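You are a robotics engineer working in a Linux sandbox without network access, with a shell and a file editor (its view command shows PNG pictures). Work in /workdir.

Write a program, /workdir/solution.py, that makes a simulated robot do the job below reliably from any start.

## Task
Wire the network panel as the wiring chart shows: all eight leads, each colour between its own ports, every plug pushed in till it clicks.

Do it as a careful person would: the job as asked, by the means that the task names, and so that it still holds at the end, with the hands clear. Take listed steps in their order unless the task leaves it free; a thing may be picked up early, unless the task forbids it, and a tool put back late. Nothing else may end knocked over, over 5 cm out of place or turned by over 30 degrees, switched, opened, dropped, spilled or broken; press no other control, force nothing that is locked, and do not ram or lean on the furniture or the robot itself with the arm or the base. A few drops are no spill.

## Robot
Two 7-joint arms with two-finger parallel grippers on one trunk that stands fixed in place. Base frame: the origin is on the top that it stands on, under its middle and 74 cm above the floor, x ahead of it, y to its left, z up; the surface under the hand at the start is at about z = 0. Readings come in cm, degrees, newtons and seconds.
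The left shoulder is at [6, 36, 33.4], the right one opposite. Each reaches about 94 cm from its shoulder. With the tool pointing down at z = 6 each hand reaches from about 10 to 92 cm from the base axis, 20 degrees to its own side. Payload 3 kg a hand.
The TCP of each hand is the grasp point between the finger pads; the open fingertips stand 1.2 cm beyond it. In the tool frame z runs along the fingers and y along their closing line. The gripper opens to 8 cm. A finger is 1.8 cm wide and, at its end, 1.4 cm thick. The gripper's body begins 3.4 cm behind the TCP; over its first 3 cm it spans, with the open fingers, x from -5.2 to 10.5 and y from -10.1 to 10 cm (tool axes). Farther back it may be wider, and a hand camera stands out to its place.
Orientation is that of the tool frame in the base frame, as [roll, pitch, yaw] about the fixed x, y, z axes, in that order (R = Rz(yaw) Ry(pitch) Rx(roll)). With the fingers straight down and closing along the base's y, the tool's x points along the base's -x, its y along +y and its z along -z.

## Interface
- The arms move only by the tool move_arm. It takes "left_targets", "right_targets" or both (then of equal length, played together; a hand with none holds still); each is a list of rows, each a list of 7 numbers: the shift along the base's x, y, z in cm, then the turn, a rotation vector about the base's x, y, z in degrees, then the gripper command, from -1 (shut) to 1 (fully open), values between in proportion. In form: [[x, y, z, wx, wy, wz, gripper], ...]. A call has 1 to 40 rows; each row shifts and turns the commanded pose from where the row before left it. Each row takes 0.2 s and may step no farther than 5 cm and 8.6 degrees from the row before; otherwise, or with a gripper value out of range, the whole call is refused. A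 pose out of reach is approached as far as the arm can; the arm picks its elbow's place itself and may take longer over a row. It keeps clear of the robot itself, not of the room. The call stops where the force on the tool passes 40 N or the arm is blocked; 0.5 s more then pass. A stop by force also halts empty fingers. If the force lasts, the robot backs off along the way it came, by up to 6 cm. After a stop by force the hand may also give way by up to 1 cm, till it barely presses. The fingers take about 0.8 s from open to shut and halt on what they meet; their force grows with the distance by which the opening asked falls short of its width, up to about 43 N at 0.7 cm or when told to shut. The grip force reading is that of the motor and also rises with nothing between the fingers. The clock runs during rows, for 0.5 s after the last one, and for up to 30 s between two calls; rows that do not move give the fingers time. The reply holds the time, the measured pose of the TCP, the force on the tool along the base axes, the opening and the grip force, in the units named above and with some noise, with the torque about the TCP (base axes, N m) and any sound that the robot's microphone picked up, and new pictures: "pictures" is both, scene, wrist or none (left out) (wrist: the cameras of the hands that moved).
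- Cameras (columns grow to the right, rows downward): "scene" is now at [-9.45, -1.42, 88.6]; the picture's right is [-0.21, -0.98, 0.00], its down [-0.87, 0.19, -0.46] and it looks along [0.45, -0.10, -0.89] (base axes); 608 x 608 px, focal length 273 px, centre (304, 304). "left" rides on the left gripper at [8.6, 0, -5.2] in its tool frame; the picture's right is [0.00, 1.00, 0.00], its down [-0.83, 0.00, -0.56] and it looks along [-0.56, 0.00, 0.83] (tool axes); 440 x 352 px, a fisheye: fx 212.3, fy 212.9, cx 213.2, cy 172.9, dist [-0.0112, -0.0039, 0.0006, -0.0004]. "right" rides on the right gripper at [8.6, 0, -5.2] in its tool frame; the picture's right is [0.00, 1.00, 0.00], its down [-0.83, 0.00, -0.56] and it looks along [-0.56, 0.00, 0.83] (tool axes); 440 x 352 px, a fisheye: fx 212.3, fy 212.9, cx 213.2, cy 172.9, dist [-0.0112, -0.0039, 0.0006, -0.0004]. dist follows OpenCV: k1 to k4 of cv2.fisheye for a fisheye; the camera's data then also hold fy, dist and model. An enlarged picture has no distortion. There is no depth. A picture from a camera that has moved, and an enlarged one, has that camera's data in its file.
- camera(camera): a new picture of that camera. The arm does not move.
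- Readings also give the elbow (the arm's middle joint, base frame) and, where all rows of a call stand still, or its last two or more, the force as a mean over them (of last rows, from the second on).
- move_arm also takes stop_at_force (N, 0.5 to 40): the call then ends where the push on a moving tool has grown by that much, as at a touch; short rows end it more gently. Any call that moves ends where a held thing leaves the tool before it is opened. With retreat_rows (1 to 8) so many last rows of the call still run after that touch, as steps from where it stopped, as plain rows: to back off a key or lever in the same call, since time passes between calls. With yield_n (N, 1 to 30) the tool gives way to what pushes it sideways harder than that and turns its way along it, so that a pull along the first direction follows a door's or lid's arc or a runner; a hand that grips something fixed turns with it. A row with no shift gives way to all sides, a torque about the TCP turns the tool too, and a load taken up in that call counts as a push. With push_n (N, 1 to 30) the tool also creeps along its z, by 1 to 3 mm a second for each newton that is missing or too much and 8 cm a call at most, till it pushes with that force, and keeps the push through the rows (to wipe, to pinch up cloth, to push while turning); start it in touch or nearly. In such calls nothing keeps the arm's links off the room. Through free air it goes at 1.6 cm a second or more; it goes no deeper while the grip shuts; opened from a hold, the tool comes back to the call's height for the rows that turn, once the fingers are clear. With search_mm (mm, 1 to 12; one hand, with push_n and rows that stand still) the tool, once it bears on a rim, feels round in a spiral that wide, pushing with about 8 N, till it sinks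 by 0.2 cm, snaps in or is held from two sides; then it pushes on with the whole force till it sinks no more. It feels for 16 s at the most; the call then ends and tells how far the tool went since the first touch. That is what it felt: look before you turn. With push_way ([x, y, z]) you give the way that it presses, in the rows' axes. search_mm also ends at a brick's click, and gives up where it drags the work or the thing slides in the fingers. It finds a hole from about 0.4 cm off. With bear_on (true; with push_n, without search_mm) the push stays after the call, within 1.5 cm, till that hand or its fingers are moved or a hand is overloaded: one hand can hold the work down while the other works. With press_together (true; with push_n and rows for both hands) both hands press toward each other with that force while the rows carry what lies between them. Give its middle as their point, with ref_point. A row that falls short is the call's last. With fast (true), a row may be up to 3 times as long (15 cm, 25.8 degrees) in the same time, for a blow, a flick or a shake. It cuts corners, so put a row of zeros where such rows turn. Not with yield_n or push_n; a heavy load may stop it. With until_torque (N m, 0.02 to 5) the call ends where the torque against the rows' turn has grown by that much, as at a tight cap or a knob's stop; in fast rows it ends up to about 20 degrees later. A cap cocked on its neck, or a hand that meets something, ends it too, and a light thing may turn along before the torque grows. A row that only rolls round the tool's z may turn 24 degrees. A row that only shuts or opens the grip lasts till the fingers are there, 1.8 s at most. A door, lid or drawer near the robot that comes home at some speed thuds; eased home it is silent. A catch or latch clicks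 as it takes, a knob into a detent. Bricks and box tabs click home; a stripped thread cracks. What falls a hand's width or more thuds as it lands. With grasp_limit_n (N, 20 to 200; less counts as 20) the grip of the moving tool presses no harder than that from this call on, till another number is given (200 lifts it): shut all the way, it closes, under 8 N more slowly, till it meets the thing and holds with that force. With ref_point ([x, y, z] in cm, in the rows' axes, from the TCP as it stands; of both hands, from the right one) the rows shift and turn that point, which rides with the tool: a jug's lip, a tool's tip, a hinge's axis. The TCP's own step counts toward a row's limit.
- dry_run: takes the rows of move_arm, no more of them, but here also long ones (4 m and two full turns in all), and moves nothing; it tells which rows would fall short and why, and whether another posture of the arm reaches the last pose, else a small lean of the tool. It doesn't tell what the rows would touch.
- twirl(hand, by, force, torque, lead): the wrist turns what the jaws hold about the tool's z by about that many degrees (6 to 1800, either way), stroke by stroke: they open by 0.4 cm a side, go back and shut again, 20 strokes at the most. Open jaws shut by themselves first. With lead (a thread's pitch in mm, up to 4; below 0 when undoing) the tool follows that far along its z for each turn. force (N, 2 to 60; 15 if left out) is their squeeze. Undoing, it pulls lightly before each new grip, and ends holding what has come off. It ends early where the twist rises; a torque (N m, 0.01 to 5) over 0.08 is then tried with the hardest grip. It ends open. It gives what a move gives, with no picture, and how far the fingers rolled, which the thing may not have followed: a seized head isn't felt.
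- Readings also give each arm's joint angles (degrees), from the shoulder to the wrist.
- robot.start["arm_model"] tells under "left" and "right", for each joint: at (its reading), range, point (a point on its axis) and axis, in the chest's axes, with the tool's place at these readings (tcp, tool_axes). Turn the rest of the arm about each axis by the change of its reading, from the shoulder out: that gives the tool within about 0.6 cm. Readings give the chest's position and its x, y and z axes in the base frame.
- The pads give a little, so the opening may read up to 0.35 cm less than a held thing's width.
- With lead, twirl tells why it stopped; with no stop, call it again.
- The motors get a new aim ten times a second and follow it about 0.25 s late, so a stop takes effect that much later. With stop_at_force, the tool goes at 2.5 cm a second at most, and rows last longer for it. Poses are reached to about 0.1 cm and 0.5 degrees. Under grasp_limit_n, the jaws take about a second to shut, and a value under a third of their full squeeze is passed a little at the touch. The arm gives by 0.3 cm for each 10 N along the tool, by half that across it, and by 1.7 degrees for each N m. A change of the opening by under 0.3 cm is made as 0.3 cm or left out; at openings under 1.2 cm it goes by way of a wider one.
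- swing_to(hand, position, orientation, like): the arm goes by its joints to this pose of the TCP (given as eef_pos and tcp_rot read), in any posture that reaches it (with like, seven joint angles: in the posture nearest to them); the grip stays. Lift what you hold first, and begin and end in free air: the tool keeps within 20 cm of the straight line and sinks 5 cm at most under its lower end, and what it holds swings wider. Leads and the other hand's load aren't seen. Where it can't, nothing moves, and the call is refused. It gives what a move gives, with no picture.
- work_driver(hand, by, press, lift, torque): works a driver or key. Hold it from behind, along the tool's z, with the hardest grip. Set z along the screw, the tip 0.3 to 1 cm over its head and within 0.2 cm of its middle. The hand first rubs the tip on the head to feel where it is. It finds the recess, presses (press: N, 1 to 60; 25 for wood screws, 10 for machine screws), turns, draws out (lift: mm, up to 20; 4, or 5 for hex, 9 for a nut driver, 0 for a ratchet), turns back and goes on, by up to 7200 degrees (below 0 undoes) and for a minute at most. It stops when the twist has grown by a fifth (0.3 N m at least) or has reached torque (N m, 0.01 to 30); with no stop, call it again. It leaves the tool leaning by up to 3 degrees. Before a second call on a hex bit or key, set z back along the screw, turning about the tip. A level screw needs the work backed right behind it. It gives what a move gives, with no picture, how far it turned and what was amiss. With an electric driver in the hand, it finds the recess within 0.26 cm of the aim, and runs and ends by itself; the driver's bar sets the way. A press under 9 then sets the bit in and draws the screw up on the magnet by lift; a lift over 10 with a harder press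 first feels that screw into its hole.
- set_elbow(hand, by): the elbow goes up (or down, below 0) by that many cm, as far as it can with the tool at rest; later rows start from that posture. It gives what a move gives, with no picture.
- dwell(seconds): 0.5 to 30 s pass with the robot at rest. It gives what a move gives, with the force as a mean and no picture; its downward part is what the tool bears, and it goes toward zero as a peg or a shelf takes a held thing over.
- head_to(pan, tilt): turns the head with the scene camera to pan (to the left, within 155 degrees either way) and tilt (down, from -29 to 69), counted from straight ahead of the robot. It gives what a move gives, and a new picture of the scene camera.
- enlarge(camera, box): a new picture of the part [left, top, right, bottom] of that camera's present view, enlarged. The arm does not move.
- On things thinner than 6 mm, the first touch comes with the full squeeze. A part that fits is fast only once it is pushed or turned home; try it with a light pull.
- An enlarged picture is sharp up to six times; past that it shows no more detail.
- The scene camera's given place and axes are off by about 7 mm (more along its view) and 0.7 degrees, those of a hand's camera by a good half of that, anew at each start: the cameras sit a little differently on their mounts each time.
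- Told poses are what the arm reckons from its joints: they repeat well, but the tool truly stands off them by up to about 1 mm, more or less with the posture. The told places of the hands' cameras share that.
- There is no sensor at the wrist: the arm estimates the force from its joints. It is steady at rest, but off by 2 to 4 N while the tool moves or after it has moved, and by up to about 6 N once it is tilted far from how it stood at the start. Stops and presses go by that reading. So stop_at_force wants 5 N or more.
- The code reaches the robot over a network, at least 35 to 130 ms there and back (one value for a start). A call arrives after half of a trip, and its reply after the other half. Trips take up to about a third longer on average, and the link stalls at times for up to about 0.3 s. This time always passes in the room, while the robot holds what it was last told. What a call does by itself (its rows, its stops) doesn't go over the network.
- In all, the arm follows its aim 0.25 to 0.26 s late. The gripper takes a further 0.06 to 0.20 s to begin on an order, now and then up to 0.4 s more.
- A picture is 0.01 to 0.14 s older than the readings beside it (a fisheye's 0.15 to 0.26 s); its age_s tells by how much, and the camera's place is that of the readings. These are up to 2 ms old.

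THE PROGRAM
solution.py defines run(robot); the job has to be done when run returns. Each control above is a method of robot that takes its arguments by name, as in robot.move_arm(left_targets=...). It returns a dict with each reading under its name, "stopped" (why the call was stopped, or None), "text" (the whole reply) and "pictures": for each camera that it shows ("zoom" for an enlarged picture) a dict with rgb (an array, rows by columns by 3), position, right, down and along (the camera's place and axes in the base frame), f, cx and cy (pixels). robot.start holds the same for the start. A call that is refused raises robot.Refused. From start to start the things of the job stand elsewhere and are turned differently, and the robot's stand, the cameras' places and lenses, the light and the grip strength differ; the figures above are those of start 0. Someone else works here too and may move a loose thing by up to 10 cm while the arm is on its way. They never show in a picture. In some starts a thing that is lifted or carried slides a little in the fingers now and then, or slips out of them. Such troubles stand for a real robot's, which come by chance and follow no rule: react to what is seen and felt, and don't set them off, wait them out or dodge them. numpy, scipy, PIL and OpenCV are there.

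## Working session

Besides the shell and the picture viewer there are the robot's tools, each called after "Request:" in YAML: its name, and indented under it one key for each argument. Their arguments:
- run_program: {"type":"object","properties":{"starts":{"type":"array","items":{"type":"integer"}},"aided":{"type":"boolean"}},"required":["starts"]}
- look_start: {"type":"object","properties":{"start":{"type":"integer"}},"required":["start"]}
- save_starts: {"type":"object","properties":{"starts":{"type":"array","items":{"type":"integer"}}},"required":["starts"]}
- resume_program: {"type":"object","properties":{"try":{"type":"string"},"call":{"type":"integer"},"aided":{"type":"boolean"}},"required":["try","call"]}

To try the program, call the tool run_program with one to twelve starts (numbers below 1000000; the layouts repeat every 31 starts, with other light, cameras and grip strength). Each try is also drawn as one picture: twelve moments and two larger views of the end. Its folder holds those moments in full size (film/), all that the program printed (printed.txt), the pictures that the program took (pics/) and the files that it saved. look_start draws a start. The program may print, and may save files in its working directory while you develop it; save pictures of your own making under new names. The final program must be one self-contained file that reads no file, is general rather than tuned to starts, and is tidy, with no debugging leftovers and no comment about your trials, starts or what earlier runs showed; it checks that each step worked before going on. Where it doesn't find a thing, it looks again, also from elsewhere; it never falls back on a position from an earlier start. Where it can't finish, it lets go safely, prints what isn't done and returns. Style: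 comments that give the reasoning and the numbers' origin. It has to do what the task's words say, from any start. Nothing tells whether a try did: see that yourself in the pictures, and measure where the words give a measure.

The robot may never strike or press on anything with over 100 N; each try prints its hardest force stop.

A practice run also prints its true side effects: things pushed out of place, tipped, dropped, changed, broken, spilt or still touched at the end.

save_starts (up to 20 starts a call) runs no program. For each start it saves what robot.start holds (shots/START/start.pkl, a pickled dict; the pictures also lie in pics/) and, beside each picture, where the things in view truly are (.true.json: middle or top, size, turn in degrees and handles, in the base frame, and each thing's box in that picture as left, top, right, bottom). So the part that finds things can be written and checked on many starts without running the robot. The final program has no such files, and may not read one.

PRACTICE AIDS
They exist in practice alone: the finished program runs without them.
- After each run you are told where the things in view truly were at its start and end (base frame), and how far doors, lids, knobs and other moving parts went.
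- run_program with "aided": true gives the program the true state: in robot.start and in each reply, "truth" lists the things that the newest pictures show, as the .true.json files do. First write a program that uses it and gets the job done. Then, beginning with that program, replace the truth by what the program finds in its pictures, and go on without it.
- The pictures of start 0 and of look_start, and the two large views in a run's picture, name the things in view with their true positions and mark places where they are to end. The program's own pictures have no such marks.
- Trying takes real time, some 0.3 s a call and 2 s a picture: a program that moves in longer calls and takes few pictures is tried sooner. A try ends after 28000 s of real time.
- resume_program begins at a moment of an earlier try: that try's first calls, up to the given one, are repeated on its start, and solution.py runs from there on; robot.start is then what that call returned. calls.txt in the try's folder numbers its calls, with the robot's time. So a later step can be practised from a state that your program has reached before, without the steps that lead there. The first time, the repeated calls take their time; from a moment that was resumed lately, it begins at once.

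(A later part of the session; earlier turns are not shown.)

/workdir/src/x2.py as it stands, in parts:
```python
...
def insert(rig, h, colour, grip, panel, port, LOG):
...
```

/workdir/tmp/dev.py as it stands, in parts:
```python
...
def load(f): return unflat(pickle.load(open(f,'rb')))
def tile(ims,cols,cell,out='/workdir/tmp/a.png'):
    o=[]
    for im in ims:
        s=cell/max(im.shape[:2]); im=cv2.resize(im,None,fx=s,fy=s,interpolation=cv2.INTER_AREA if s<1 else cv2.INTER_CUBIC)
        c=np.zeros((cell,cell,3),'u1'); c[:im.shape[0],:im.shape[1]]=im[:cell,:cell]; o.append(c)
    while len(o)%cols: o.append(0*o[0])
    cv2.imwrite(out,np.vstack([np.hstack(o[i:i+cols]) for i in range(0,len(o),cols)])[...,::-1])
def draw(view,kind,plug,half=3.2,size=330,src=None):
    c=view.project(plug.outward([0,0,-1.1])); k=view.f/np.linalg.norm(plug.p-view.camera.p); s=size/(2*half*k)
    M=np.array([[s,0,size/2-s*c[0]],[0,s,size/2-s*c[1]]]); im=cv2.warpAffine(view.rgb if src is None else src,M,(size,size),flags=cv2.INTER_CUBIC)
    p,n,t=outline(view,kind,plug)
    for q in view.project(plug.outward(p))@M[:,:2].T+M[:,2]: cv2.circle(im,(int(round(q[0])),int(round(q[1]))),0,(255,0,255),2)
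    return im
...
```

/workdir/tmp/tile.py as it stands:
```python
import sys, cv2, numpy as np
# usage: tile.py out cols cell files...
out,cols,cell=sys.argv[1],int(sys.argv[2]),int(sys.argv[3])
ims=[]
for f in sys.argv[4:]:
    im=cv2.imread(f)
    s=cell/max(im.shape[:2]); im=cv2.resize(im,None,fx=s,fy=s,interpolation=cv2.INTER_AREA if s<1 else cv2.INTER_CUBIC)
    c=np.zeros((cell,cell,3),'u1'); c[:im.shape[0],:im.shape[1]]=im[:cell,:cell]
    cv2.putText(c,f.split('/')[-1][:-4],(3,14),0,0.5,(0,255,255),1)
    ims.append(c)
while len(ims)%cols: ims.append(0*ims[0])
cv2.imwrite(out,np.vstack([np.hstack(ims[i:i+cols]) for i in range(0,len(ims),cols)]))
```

```bash
cd /workdir && tail -c +29001 src/e_job.py; cat src/x9.py; cat tmp/dev.py
```

```text
# ======== development only
import pickle, time, traceback, sys
LOG = []
def flat(o):
    if isinstance(o, (View, Pose)): return {'_': type(o).__name__, **{k: flat(v) for k, v in o.__dict__.items()}}
    if isinstance(o, dict): return {k: flat(v) for k, v in o.items()}
    if isinstance(o, (list, tuple)): return [flat(v) for v in o]
    return o
def dgrip(g):
    t = g.inward([0,0,0]); return f"a{np.degrees(np.arctan2(g.R[0,2], g.R[2,2])):.1f} tcp{t.round(2)}"
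def descr(p):
    z=p.R[:,2]; return f"{p.p.round(1)} ax{np.degrees(z[:2]).round(0)} hd{heading_of(p.R[:,0]):.0f}"
JOB = []
def P(*a): print(f"[{JOB[0].rig.reply['clock']:.0f}s c{JOB[0].rig.n}]", *a)
_call = Rig.call
def call(self, control, **a):
    self.n = getattr(self, 'n', 0) + 1; t = time.time(); r = _call(self, control, **a)
    self.spent = getattr(self, 'spent', {}); self.spent[control] = round(self.spent.get(control, 0) + time.time() - t)
    if control == 'swing_to': P('swing', a['hand'])
    for l in r['text'].splitlines():
        if l.startswith('heard') and 'snap' not in l: P(l)
    if r['stopped'] and 'sank' not in r['stopped']: P('STOP', r['stopped'][:110])
    return r
Rig.call = call
_reaches = Rig.reaches
def reaches(self, paths):
    self.n += 1; ok = _reaches(self, paths)
    if not ok: P('no reach', {h: p[-1].p.round(0).tolist() for h, p in paths.items()})
    return ok
Rig.reaches = reaches
_move = Rig.move
def move(self, paths, *a, **k):
    ok = _move(self, paths, *a, **k)
    if not ok:
        for h, p in paths.items(): P('short', h, p[-1].p.round(1), (self.pose(h).p - p[-1].p).round(1), turn_between(p[-1].R, self.pose(h).R).round(0), self.reply[h+'_joint angles'])
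    return ok
Rig.move = move
_look = Rig.look
def look(self, name, point, radius):
    v = _look(self, name, point, radius); j = JOB[0]
    LOG.append(dict(tag=sys._getframe(1).f_code.co_name, name=name, view=v, point=np.array(point), n=self.n, colour=getattr(j, 'colour', None),
                    tool=self.pose(name) if name != 'scene' else None, truth=self.reply.get('truth'), fits=[]))
    return v
Rig.look = look
_fit = fit_plug
def fit_plug(sights, guess, *a, **k):
    r = _fit(sights, guess, *a, **k); LOG[-1]['fits'].append((sights[0].kind, guess, *r)); return r
_press = Rig.press
def press(self, hand, way, force, rows, **o):
    _press(self, hand, way, force, rows, **o); j = JOB[0]
    e = j.seats[hand][1].inverse() @ self.pose(hand) @ j.holds[hand].grip
    P('   press', force, 'search' if 'search_mm' in o else '', 'off', e.p[:2].round(2), 'depth', round(j.depth(hand), 2), turn_between(np.eye(3), e.R).round(1), 'SNAP' if self.heard('snap') else '')
Rig.press = press
def wrapm(name, after):
    f = getattr(Wiring, name)
    def g(self, *a, **k):
        r = f(self, *a, **k); after(self, r, *a); return r
    setattr(Wiring, name, g)
wrapm('calibrate', lambda s, r, h, _: P('calib', h, r, s.rig.camera_error[h].round(2), s.panel[h].p.round(2) if r else '', s.rig.gains[h].round(2), s.rig.reply[h+'_joint angles']))
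wrapm('survey', lambda s, r: P('chart', s.panel['left'].inward(s.chart.p).round(1), round(heading_of(s.panel['left'].R[:,0]),1), round(heading_of(s.chart.R[:,0]),1), round(s.chart_half_width,1), 'stage', s.stage.round(1)))
wrapm('choose_seat', lambda s, r, h, p: P('==', p, h, r[0], round(heading_of(r[1].R[:,0]))))
def sp(s, r, v, kind, *a): LOG[-1].setdefault('spots', []).append((kind, r))
wrapm('spots', sp)
wrapm('grip_lying', lambda s, r, h, t, k: P(' gripped', h, k, s.rig.pose(h).p.round(1), 'moved', (s.rig.pose(h).p - t.p).round(1), r, [round(a, 2) for a, _ in LOG[-1]['spots'][0][1][:3]]))
wrapm('see_hanging', lambda s, r, h, k: P(' hang', h, descr(r[0].shifted(-s.stage)), 'side', r[1], [round(f[3], 2) for f in LOG[-1]['fits']]))
wrapm('check_grip', lambda s, r, h: P('  grip', h, dgrip(s.holds[h].grip), [round(f[3], 2) for f in LOG[-1]['fits']]))
wrapm('lay_out', lambda s, r, h: P(' laid out'))
wrapm('unplug', lambda s, r, h: P(' unplugged'))
def shut(self, hand):
    rig = self.rig; T = rig.pose(hand); kind = self.seats[hand][0]; q = max(LOG[-1]['fits'], key=lambda f: f[3])[2]
    if EXTRA:
        v = rig.look(hand, (T @ GRIP).outward([0,0,-1.1]), 4); g, ql = fit_plug([Sight(v, self.colour, kind)], q, [.5,.5,.5,10,10,15], (.8,.4,.25,.15,.08,.05))
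        P('  before: moved', (T.R @ GRIP.R).T.dot(g.p - q.p).round(2), round(ql, 2))
    return rig.grip(hand, 0)
Wiring.shut_on_plug = shut
def done(s, r, *a):
    if EXTRA: s.rig.look('scene', s.panel['left'].outward([5, 0, 2]), 24)
wrapm('wire', done)
_init = Wiring.__init__
def init(self, robot): JOB.append(self); _init(self, robot); self.rig.n = 0
Wiring.__init__ = init
EXTRA = True
_run = run
def run(robot):
    t = time.time()
    try: _run(robot)
    except Exception: traceback.print_exc(file=sys.stdout)
    finally:
        j = JOB[0]; P('wall', round(time.time() - t), j.rig.spent)
        j.rig.look('scene', j.panel['left'].outward([5, 0, 2]), 24)
        st = {k: v for k, v in j.__dict__.items() if k in ('panel', 'chart', 'chart_half_width', 'stage', 'table')}
        st.update(camera_error=j.rig.camera_error, gains=j.rig.gains, posture=j.rig.posture)
        pickle.dump(flat(dict(log=LOG, state=st)), open('log.pkl', 'wb'))
import sys, pickle, glob, importlib, numpy as np, cv2
sys.path.insert(0,'/workdir')
import types
S=types.ModuleType('S'); src=''.join(open(f).read() for f in sorted(glob.glob('/workdir/src/[a-w]_*.py'))); open('/workdir/tmp/lib.py','w').write(src)
sys.path.insert(0,'/workdir/tmp'); import lib as S
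from lib import *
def unflat(o):
    if isinstance(o,dict):
        d={k:unflat(v) for k,v in o.items() if k!='_'}
        if '_' in o:
            c=getattr(S,o['_']); x=c.__new__(c); x.__dict__.update(d); return x
        return d
    if isinstance(o,list): return [unflat(v) for v in o]
    return o
def load(f): return unflat(pickle.load(open(f,'rb')))
def tile(ims,cols,cell,out='/workdir/tmp/a.png'):
    o=[]
    for im in ims:
        s=cell/max(im.shape[:2]); im=cv2.resize(im,None,fx=s,fy=s,interpolation=cv2.INTER_AREA if s<1 else cv2.INTER_CUBIC)
        c=np.zeros((cell,cell,3),'u1'); c[:im.shape[0],:im.shape[1]]=im[:cell,:cell]; o.append(c)
    while len(o)%cols: o.append(0*o[0])
    cv2.imwrite(out,np.vstack([np.hstack(o[i:i+cols]) for i in range(0,len(o),cols)])[...,::-1])
def draw(view,kind,plug,half=3.2,size=330,src=None):
    c=view.project(plug.outward([0,0,-1.1])); k=view.f/np.linalg.norm(plug.p-view.camera.p); s=size/(2*half*k)
    M=np.array([[s,0,size/2-s*c[0]],[0,s,size/2-s*c[1]]]); im=cv2.warpAffine(view.rgb if src is None else src,M,(size,size),flags=cv2.INTER_CUBIC)
    p,n,t=outline(view,kind,plug)
    for q in view.project(plug.outward(p))@M[:,:2].T+M[:,2]: cv2.circle(im,(int(round(q[0])),int(round(q[1]))),0,(255,0,255),2)
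    return im
def descr(p):
    z=p.R[:,2]; return f"{p.p.round(2)} axis {np.degrees(z[:2]).round(1)} twist {wrap(heading_of(p.R[:,1]),180):.1f}"
```

```bash
cd /workdir && ls runs | tail -5; ls runs/018*; for d in runs/018*/*/; do echo $d; ls $d | head; done; nproc; free -g
```

```text
015_start2
016_start2
017_start2
018_start13
018_start7
runs/018_start13:
calls.txt
film
film.png
log.pkl
pics
printed.txt
solution.py

runs/018_start7:
calls.txt
film
film.png
log.pkl
pics
printed.txt
solution.py
runs/018_start13/film/
00_0s.png
01_29s.png
02_56s.png
03_82s.png
04_107s.png
05_143s.png
06_179s.png
07_225s.png
08_282s.png
09_353s.png
runs/018_start13/pics/
000_left.json
000_left.png
000_right.json
000_right.png
000_scene.json
000_scene.png
002_zoom.json
002_zoom.png
005_zoom.json
005_zoom.png
runs/018_start7/film/
00_0s.png
01_28s.png
02_56s.png
03_85s.png
04_108s.png
05_137s.png
06_183s.png
07_234s.png
08_294s.png
09_365s.png
runs/018_start7/pics/
000_left.json
000_left.png
000_right.json
000_right.png
000_scene.json
000_scene.png
002_zoom.json
002_zoom.png
005_zoom.json
005_zoom.png
2
               total        used        free      shared  buff/cache   available
Mem:               3           0           3           0           0           3
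Swap:              0           0           0
```

```bash
cd /workdir && cut -c1-190 runs/018_start7/printed.txt | head -80; echo ------; cut -c1-190 runs/018_start13/printed.txt | head -70
```

```text
[24s c14] swing left
[24s c14] calib left True [-0.27 -0.07  1.27 -0.33 -0.1  -0.34] [ 32.07 -14.08   3.52] [1.01 1.03 0.96] [1.0, -28.8, -23.5, 147.1, -12.9, 60.0, -103.4]
[42s c25] calib right True [-0.02  0.1   0.32 -0.05 -0.43 -0.38] [ 32.12 -14.01   3.39] [1.03 1.04 0.94] [-7.6, -27.3, -15.5, 146.8, -8.3, 60.1, -107.0]
[42s c25] chart [22.1 -1.9 -3.5] 6.8 -0.6 21.3 stage [44.  15.9  0. ]
[47s c26] far [ 0.  14.  41.7] clock: 46.7
left_eef_pos: [41.99, 65.97, 73.76]
left_tcp_rot: [180.0, -0.1, 90.0]
left_ft_force: [0.3, -0.7, -1.5]
left_wrist_torque: [0.05, 0.15, 0.08]
left_opening: 8.0
left_grip_force: 0.1
left_joint angles: [-19.3, 19.2, -41.7, 27.4, 18.4, 136.4, -135.8]
left_elbow: [19.5, 46.49, 61.21]
left han
[50s c27] back [-0.1  1.9  5.7]
[51s c28] == THERMOSTAT USB left usb 7
[51s c28] == ROUTER USB right usb 7
[61s c36]  gripped left usb [42.9 17.5  1.7] moved [-0.6  0.6 -0.1] 1.48 [0.97, 0.59, 0.4]
[70s c42]  hang right [-0.7 -2.3 14.8] ax[-2. -2.] hd-97 side 1 [0.33, 0.3, 0.28, 0.28, 0.29]
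[74s c45]   before: moved [-0.15  0.41  0.38] 0.24
white lead: the fingers closed to 0.0 cm
[90s c53]  hang right [-0.  -0.4 13.1] ax[-2.  2.] hd-95 side 1 [0.89, 0.46, 0.49, 0.41, 0.48]
[94s c56]   before: moved [0.13 0.31 0.13] 0.64
[106s c65]  hang left [-0.5 -0.7 12.7] ax[-4. -3.] hd82 side 1 [0.61, 0.37, 0.41, 0.37, 0.33]
[110s c68]   before: moved [ 0.26 -0.49  0.3 ] 0.3
[119s c73]   grip left a32.9 tcp[ 0.25  0.   -2.46] [0.44, 0.13, 0.44]
[123s c75]    press 20  off [ 0.1  -0.04] depth 0.96 [-0.1 -0.3 -0.4] SNAP
[130s c77] short left [42. 52. 32.] [-0.2  0.1 -0.5] [ 0. -0. -0.] [28.0, -39.2, -47.8, 146.2, -31.1, 65.9, -88.9]
[132s c78] swing left
[135s c80]   grip right a33.3 tcp[ 0.24  0.   -2.31] [0.46, 0.13, 0.46]
[139s c82]    press 20  off [-0.05  0.03] depth -0.09 [ 0.2 -0.8  0.1] 
[143s c83]    press 20 search off [ 0.16 -0.02] depth 0.77 [1.1 0.6 0.4] SNAP
[150s c86] == ROUTER LAN 2 left lan 7
[150s c86] == LOCK HUB LAN right lan 7
[160s c94]  gripped right lan [ 35.  -41.3   1.6] moved [-1.   0.6 -0.1] 1.4 [0.93, 0.55, 0.48]
[170s c100]  hang left [ 1.   2.5 13.7] ax[-1.  4.] hd178 side 1 [0.36, 0.28, 0.26, 0.23, 0.39]
[175s c102] short left [41.6 23.5 31.5] [ 0.2  0.9 -0.4] [-2.  1.  1.] [15.4, -30.7, 0.1, 152.9, 7.9, 55.2, -59.9]
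green lead: a hand fell short of its aim
[178s c103] short left [42. 52. 32.] [-0.  -0.3  0.2] [ 2. -1. -3.] [2.2, -30.1, -23.9, 148.1, -15.4, 59.1, -103.6]
[178s c104] swing left
[185s c109]  hang left [-0.   0.  13.2] ax[-1. -2.] hd92 side -1 [0.69, 0.33, 0.34, 0.26, 0.38]
[189s c112]   before: moved [-0.15 -0.37  0.02] 0.91
[199s c118] short right [46.4  8.3 31.5] [-1.1 -2.5 -4.4] [ 4.  1. -8.] [-94.2, -7.5, 138.5, 122.2, 16.9, 47.9, -66.4]
green lead: a hand fell short of its aim
[210s c120] swing right
[217s c124]  hang right [-0.3  0.5 13. ] ax[-1.  6.] hd-83 side -1 [0.6, 0.6, 0.33, 0.27, 0.28]
[221s c127]   before: moved [ 0.06 -0.55  0.11] 0.88
[230s c132]   grip right a32.7 tcp[ 0.37  0.   -2.23] [0.66, 0.27, 0.66]
[234s c134]    press 20  off [-0.11 -0.07] depth 1.29 [-0.4 -0.4 -0.2] SNAP
[242s c136] short right [ 42. -52.  32.] [-0.1 -0.1 -0.5] [-0.  0. -0.] [56.5, -73.0, -62.5, 142.2, -58.3, 92.4, -66.4]
[244s c137] swing right
[247s c139]   grip left a32.7 tcp[ 0.31  0.   -2.24] [0.68, 0.3, 0.69]
[250s c141]    press 20  off [0.17 0.08] depth 0.05 [-0.6 -0.  -0.2] 
[254s c142]    press 20 search off [-0.05 -0.08] depth 1.31 [ 0.6  0.7 -0.1] SNAP
[263s c145] swing left
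[263s c146] == MODEM LAN left lan 7
[263s c146] == ROUTER WAN right lan 7
[273s c154]  gripped left lan [51.  11.4  1.7] moved [-0.5  0.7 -0. ] 1.4 [0.93, 0.58]
[282s c160]  hang right [-0.5 -1.5 14. ] ax[-1.  2.] hd-5 side -1 [0.38, 0.28, 0.33, 0.56, 0.56]
[287s c162] short right [46.4  8.3 31.5] [-0.7 -3.1 -1.5] [ 3.  0. -9.] [30.2, 3.5, 14.5, 120.9, 7.1, 50.5, -58.9]
yellow lead: a hand fell short of its aim
[288s c163] short right [ 42. -52.  32.] [ 3.7 57.2 -2. ] [ 8. -0.  9.] [30.2, 3.5, 14.5, 120.9, 7.2, 50.5, -58.9]
[290s c164] swing right
[297s c169]  hang right [-0.  0. 13.] ax[-1.  3.] hd-94 side 1 [0.68, 0.23, 0.31, 0.34, 0.32]
[301s c172]   before: moved [ 0.02  0.19 -0.03] 0.87
[314s c181]  hang left [-0.6 -0.5 12.9] ax[-3. -3.] hd87 side 1 [0.57, 0.36, 0.36, 0.3, 0.26]
[318s c184]   before: moved [ 0.17  0.19 -0.11] 0.12
[327s c189]   grip right a32.7 tcp[ 0.36  0.   -2.21] [0.67, 0.28, 0.68]
[331s c191]    press 20  off [ 0.06 -0.04] depth 1.3 [ 0.  -0.1  0.2] SNAP
[341s c195]   grip left a32.8 tcp[ 0.4   0.   -2.43] [0.64, 0.27, 0.64]
[344s c197]    press 20  off [-0.03 -0.08] depth 0.96 [-0.3 -0.6 -0.1] 
[346s c198]    press 28  off [-0.05 -0.07] depth 1.36 [-0.2 -0.6 -0.1] SNAP
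[354s c200] short left [42. 52. 32.] [-0.1 -0.  -0.9] [ 0.  0. -0.] [33.9, -43.1, -52.5, 145.9, -36.0, 68.4, -84.7]
[357s c201] swing left
[357s c202] == ROUTER LAN 1 left lan 7
[357s c202] == DOORBELL LAN right lan across -83
[366s c210]  gripped right lan [ 46.6 -37.9   1.4] moved [-1.4  0.5 -0.3] 1.4 [0.86, 0.54]
[376s c216]  hang left [ 0.1 -1.  14.4] ax[  3. -12.] hd100 side -1 [0.34, 0.3, 0.26, 0.2, 0.29]
[380s c219]   before: moved [ 0.1  -0.41  0.11] 0.08
[393s c226] short right [46.4  8.3 31.5] [-1.6 -4.8 -2.6] [  1.  -0. -11.] [18.1, 1.9, 26.4, 124.3, 5.1, 50.0, -55.3]
------
[25s c14] swing left
[25s c14] calib left True [ 0.68  0.2   0.66 -0.41  0.01  0.51] [ 20.72 -13.25   3.31] [1.07 1.05 0.9 ] [8.5, -30.4, -30.4, 146.7, -17.2, 61.3, -99.9]
[37s c21] short right [ 26.2 -13.9  20.8] [ 0.7 -0.4 -0.3] [-0.  2.  0.] [-1.2, -98.8, 82.3, 173.9, 83.4, 79.8, -181.1]
[38s c23] short right [32.  -4.3 14.4] [-2.3 -4.5  2.7] [  1. -15.   0.] [-26.1, -77.1, 81.9, 155.7, 77.0, 81.0, -187.9]
[46s c26] swing right
[46s c26] calib right True [ 0.6   0.42 -0.1   0.3  -0.08  0.16] [ 20.65 -13.16   3.41] [1.1  1.06 0.87] [2.9, -29.0, -25.2, 146.8, -13.8, 60.5, -102.7]
[46s c26] chart [22.6 -2.5 -3.3] 5.2 0.1 21.4 stage [40.4 16.7  0. ]
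[50s c27] far [ 0.  13.9 41.7] clock: 50.2
left_eef_pos: [42.02, 65.86, 73.74]
left_tcp_rot: [180.0, -0.1, 90.0]
left_ft_force: [-0.5, 0.7, 1.0]
left_wrist_torque: [-0.04, -0.25, -0.03]
left_opening: 8.0
left_grip_force: 0.0
left_joint angles: [-16.4, 20.7, -50.4, 26.6, 23.5, 137.2, -137.1]
left_elbow: [19.69, 46.6, 61.09]
left h
[53s c28] back [-0.   1.9  5.8]
[55s c29] == THERMOSTAT USB left usb 5
[55s c29] == ROUTER USB right usb 5
[55s c32] no reach {'left': [21.0, 15.0, 2.0]}
[66s c38]  gripped right usb [20.8 16.2  1.6] moved [-0.2  0.8  0.1] 1.48 [0.91, 0.77, 0.57]
[76s c44]  hang left [-0.6  0.9 13.3] ax[ 0. -2.] hd89 side 1 [0.68, 0.4, 0.36, 0.29, 0.35]
[80s c47]   before: moved [-0.22 -0.03  0.01] 0.15
[93s c56]  hang right [ 0.2  0.4 12.6] ax[3. 4.] hd-96 side 1 [0.69, 0.37, 0.41, 0.36, 0.43]
[96s c59]   before: moved [ 0.45 -0.18  0.43] 0.14
[100s c62] no reach {'left': [20.0, 2.0, 10.0], 'right': [21.0, -13.0, 13.0]}
[107s c65]   grip left a32.9 tcp[ 0.39  0.   -2.34] [0.36, 0.08, 0.37]
[111s c67]    press 20  off [-0.06  0.06] depth -0.14 [-0.2 -0.4 -0.1] 
[118s c68]    press 20 search off [ 0.4  -0.03] depth 0.76 [-1.   0.6  0.3] SNAP
[127s c71] swing left
[130s c73]   grip right a33.2 tcp[ 0.33  0.   -2.38] [0.47, 0.23, 0.48]
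[134s c75]    press 20  off [0.09 0.07] depth 0.62 [-0.2  0.3 -0.2] SNAP
[143s c78] swing right
[143s c79] == ROUTER LAN 2 left lan 5
[143s c79] == LOCK HUB LAN right lan 5
[153s c87]  gripped right lan [ 48.6 -48.3   1.6] moved [-1.1  1.3  0. ] 1.42 [0.95, 0.53]
[163s c93]  hang left [ 0.7 -1.4 10.8] ax[8. 3.] hd73 side 1 [0.35, 0.29, 0.34, 0.26, 0.33]
[167s c96]   before: moved [-0.13  0.03  0.  ] 0.06
[181s c105]  hang right [ 2.1  0.7 14.2] ax[ 5. 18.] hd-29 side -1 [0.48, 0.54, 0.49, 0.54, 0.46]
[184s c107] short right [42.8  9.2 31.5] [-0.9 -3.1 -1.3] [ 0.  0. -7.] [-7.4, 1.9, 56.2, 122.8, 3.2, 52.8, -53.8]
green lead: a hand fell short of its aim
[190s c109] swing right
[198s c114]  hang right [ 1.8  0.7 14.3] ax[ 5. 17.] hd-30 side 1 [0.47, 0.56, 0.48, 0.55, 0.49]
[202s c116] short right [42.8  9.2 31.5] [-0.8 -2.8 -1.3] [ 1. -0. -7.] [-7.2, 2.3, 56.2, 122.4, 3.1, 52.6, -54.1]
green lead: a hand fell short of its aim
[208s c118] swing right
[216s c123]  hang right [ 1.8  0.8 14.2] ax[ 5. 18.] hd-30 side 1 [0.51, 0.58, 0.51, 0.58, 0.36]
[219s c125] STOP stopped in row 3 (right hand): the force on the tool passed its limit at 40 N (the readings are from after the
[219s c125] short right [42.8  9.2 31.5] [-1.1 -3.2 -1.4] [ 0.  0. -8.] [-8.4, 1.7, 57.3, 123.0, 3.4, 53.0, -53.4]
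green lead: stopped in row 3 (right hand): the force on the tool passed its limit at 40 N (the readings are from after the stop); the commanded pose is now the measured one
[225s c127] swing right
[233s c132]  hang right [ 1.8  0.8 14.2] ax[ 6. 17.] hd-30 side 1 [0.49, 0.54, 0.49, 0.53, 0.48]
[237s c134] short right [42.8  9.2 31.5] [-0.8 -2.7 -1.2] [ 1. -0. -6.] [-7.1, 2.6, 56.2, 122.3, 2.7, 52.6, -54.1]
green lead: a hand fell short of its aim
[242s c136] swing right
[250s c141]  hang right [ 1.7  0.8 14.2] ax[ 6. 18.] hd-31 side 1 [0.5, 0.58, 0.51, 0.57, 0.5]
[254s c143] short right [42.8  9.2 31.5] [-0.7 -2.7 -1.2] [ 1.  0. -7.] [-7.7, 2.8, 56.7, 122.0, 2.7, 52.8, -54.1]
green lead: a hand fell short of its aim
[260s c145] swing right
[267s c150]  hang right [ 1.7  0.7 14.2] ax[ 5. 18.] hd-29 side 1 [0.4, 0.55, 0.46, 0.55, 0.47]
[271s c152] short right [42.8  9.2 31.5] [-1.  -3.2 -1.5] [ 0.  0. -8.] [-8.2, 1.9, 57.0, 123.0, 3.3, 52.9, -53.6]
green lead: a hand fell short of its aim
[277s c154] swing right
[284s c159]  hang right [ 1.7  0.8 14.1] ax[ 5. 18.] hd-29 side 1 [0.49, 0.61, 0.49, 0.6, 0.49]
[288s c161] short right [42.8  9.2 31.5] [-0.9 -3.1 -1.4] [ 1.  0. -7.] [-8.4, 1.9, 57.2, 122.9, 3.5, 52.8, -53.9]
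green lead: a hand fell short of its aim
[294s c163] swing right
[301s c168]  hang right [ 1.7  0.6 14.3] ax[ 5. 18.] hd-31 side -1 [0.5, 0.56, 0.5, 0.56, 0.49]
[305s c170] short right [42.8  9.2 31.5] [-0.8 -2.8 -1.2] [ 1. -0. -7.] [-8.5, 2.3, 57.5, 122.6, 3.1, 52.3, -54.1]
```

View /workdir/runs/018_start7/film.png

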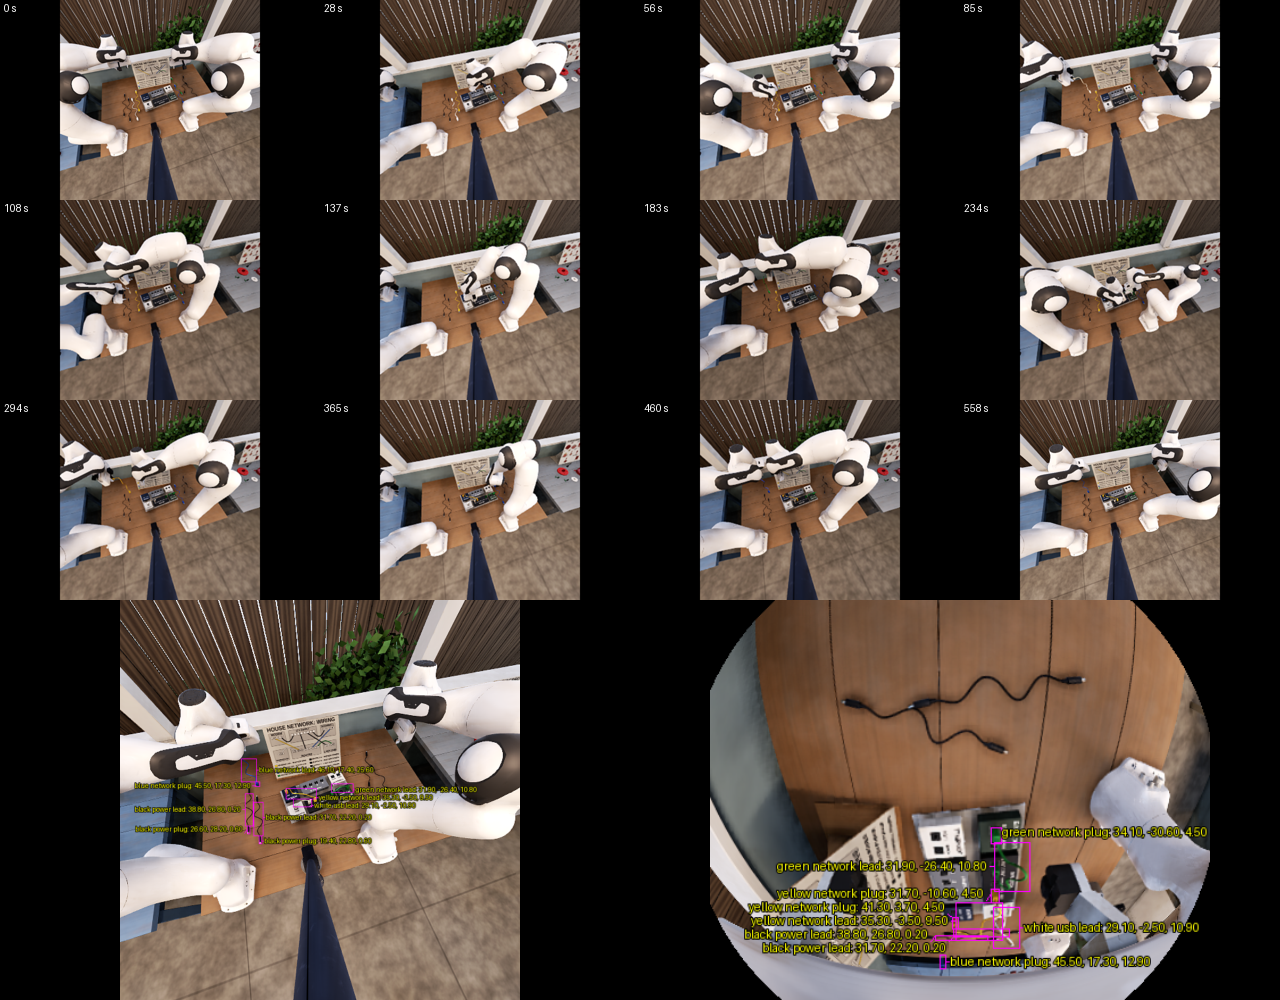

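```bash
cd /workdir && cat > tmp/t11.py <<'E'
import sys; sys.path.insert(0,'/workdir/tmp')
from dev import *
L=load(sys.argv[1])['log']; ims=[]
idx=[i for i,e in enumerate(L) if e['tag']=='see_hanging' and e['fits']]
for i in idx[:int(sys.argv[2])]:
    e=L[i]; k,g,p,q=max(e['fits'],key=lambda f:f[3])
    for v in (L[i-1]['view'],e['view']):
        im=draw(v,k,p,half=5,size=250); cv2.putText(im,f"c{e['n']} {q:.2f}",(3,15),0,.5,(255,255,255),1); ims.append(im)
    if L[i+1]['tag']=='shut':
        f=L[i+1]['fits'][-1]; im=draw(L[i+1]['view'],k,f[2],half=4,size=250); ims.append(im)
    else: ims.append(0*ims[-1])
tile(ims,6,250)
E
python tmp/t11.py runs/018_start7/log.pkl 12
```

```text
(no output)
```

View /workdir/tmp/a.png

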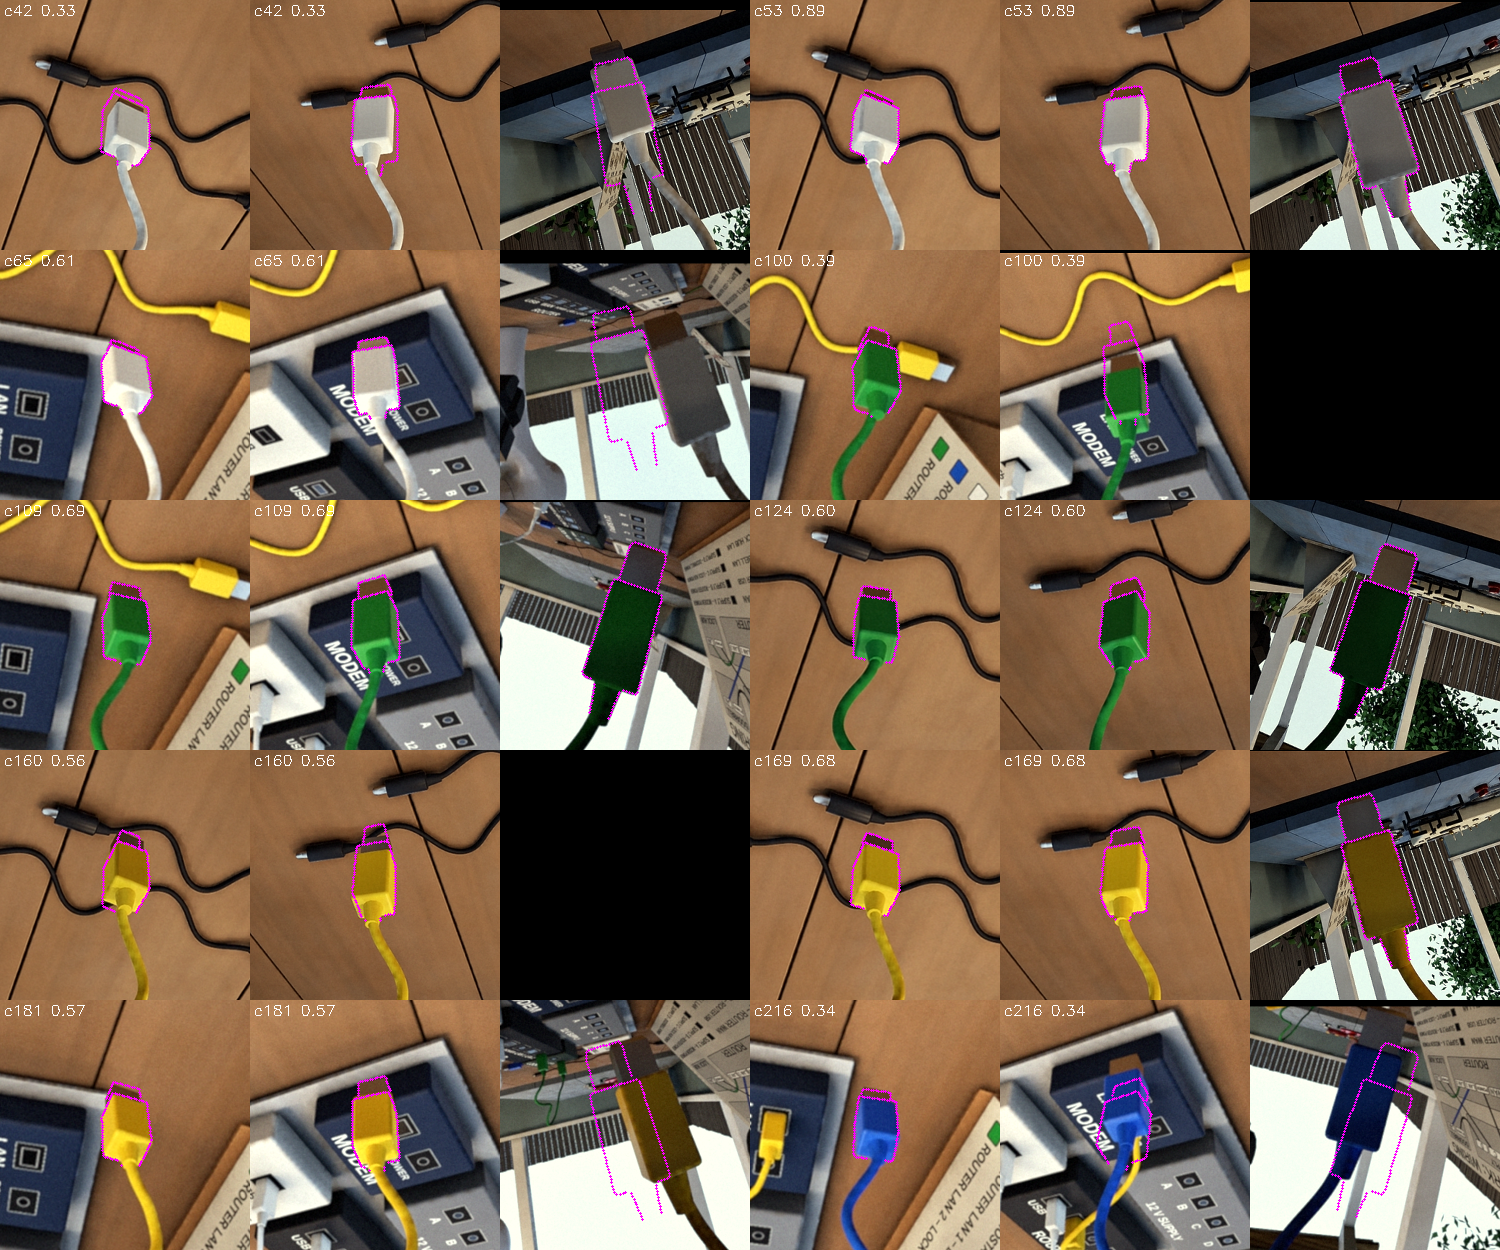

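```bash
cd /workdir && python tmp/t11.py runs/018_start13/log.pkl 4 && python - <<'E'
import pickle,numpy as np
s=pickle.load(open('shots/7/start.pkl','rb'))
for h in ('left','right'):
    m=s['arm_model'][h]
    print(h,{k:v for k,v in m.items() if k!='joints'} if isinstance(m,dict) else m)
    for j in m.get('joints',[]): print(j)
E
sed -n 158,168p runs/018_start7/calls.txt | cut -c1-250; python tmp/tile.py tmp/b.png 2 600 runs/018_start13/film/06*.png runs/018_start13/film/07*.png
```

```text
left {'at': [13.23, 13.28, 6.12, 108.17, -1.64, 58.63, 20.07], 'range': [[-164.0, 164.0], [-99.0, 99.0], [-164.0, 164.0], [6.0, 174.0], [-164.0, 164.0], [-33.0, 179.0], [-209.0, 119.0]], 'point': [[6.0, 36.0, 0.0], [6.0, 36.0, 0.0], [13.07, 34.34, 30.76], [20.64, 31.65, 28.87], [55.55, 19.17, 15.93], [55.55, 19.17, 15.93], [63.82, 16.15, 5.23]], 'axis': [[0.0, 0.0, -1.0], [0.2289, 0.9735, 0.0], [-0.2237, 0.0526, -0.9732], [0.3286, 0.9442, -0.0245], [-0.8021, 0.2926, 0.5205], [0.3427, 0.9395, -0.0001], [0.0, 0.0001, 1.0]], 'slides': [False, False, False, False, False, False, False], 'tcp': [63.82, 16.15, -4.77], 'tool_axes': [[-1.0, -0.0005, 0.0], [-0.0005, 1.0, -0.0001], [0.0, -0.0001, -1.0]]}
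right {'at': [-1.73, -20.6, 0.3, 144.15, 0.15, 56.41, -1.57], 'range': [[-164.0, 164.0], [-99.0, 99.0], [-164.0, 164.0], [6.0, 174.0], [-164.0, 164.0], [-33.0, 179.0], [-209.0, 119.0]], 'point': [[6.0, -36.0, 0.0], [6.0, -36.0, 0.0], [-5.11, -35.67, 29.58], [2.61, -35.85, 32.49], [39.16, -36.8, 18.13], [39.16, -36.8, 18.13], [47.96, -37.03, 7.44]], 'axis': [[0.0, 0.0, 1.0], [0.0301, 0.9995, 0.0], [-0.3516, 0.0106, 0.9361], [0.0252, 0.9997, -0.0018], [0.833, -0.022, -0.5528], [0.0267, 0.9996, 0.0004], [0.0006, 0.0004, -1.0]], 'slides': [False, False, False, False, False, False, False], 'tcp': [47.97, -37.03, -2.56], 'tool_axes': [[-1.0, -0.0008, -0.0006], [-0.0008, 1.0, 0.0004], [0.0006, 0.0004, -1.0]]}
158 280.7 s enlarge
159 282.5 s move_arm
160 282.6 s enlarge
161 285.6 s move_arm
162 286.8 s move_arm
163 287.5 s move_arm
164 290.2 s swing_to
165 294.1 s move_arm
166 295.5 s move_arm
167 295.5 s enlarge
168 297.3 s move_arm
```

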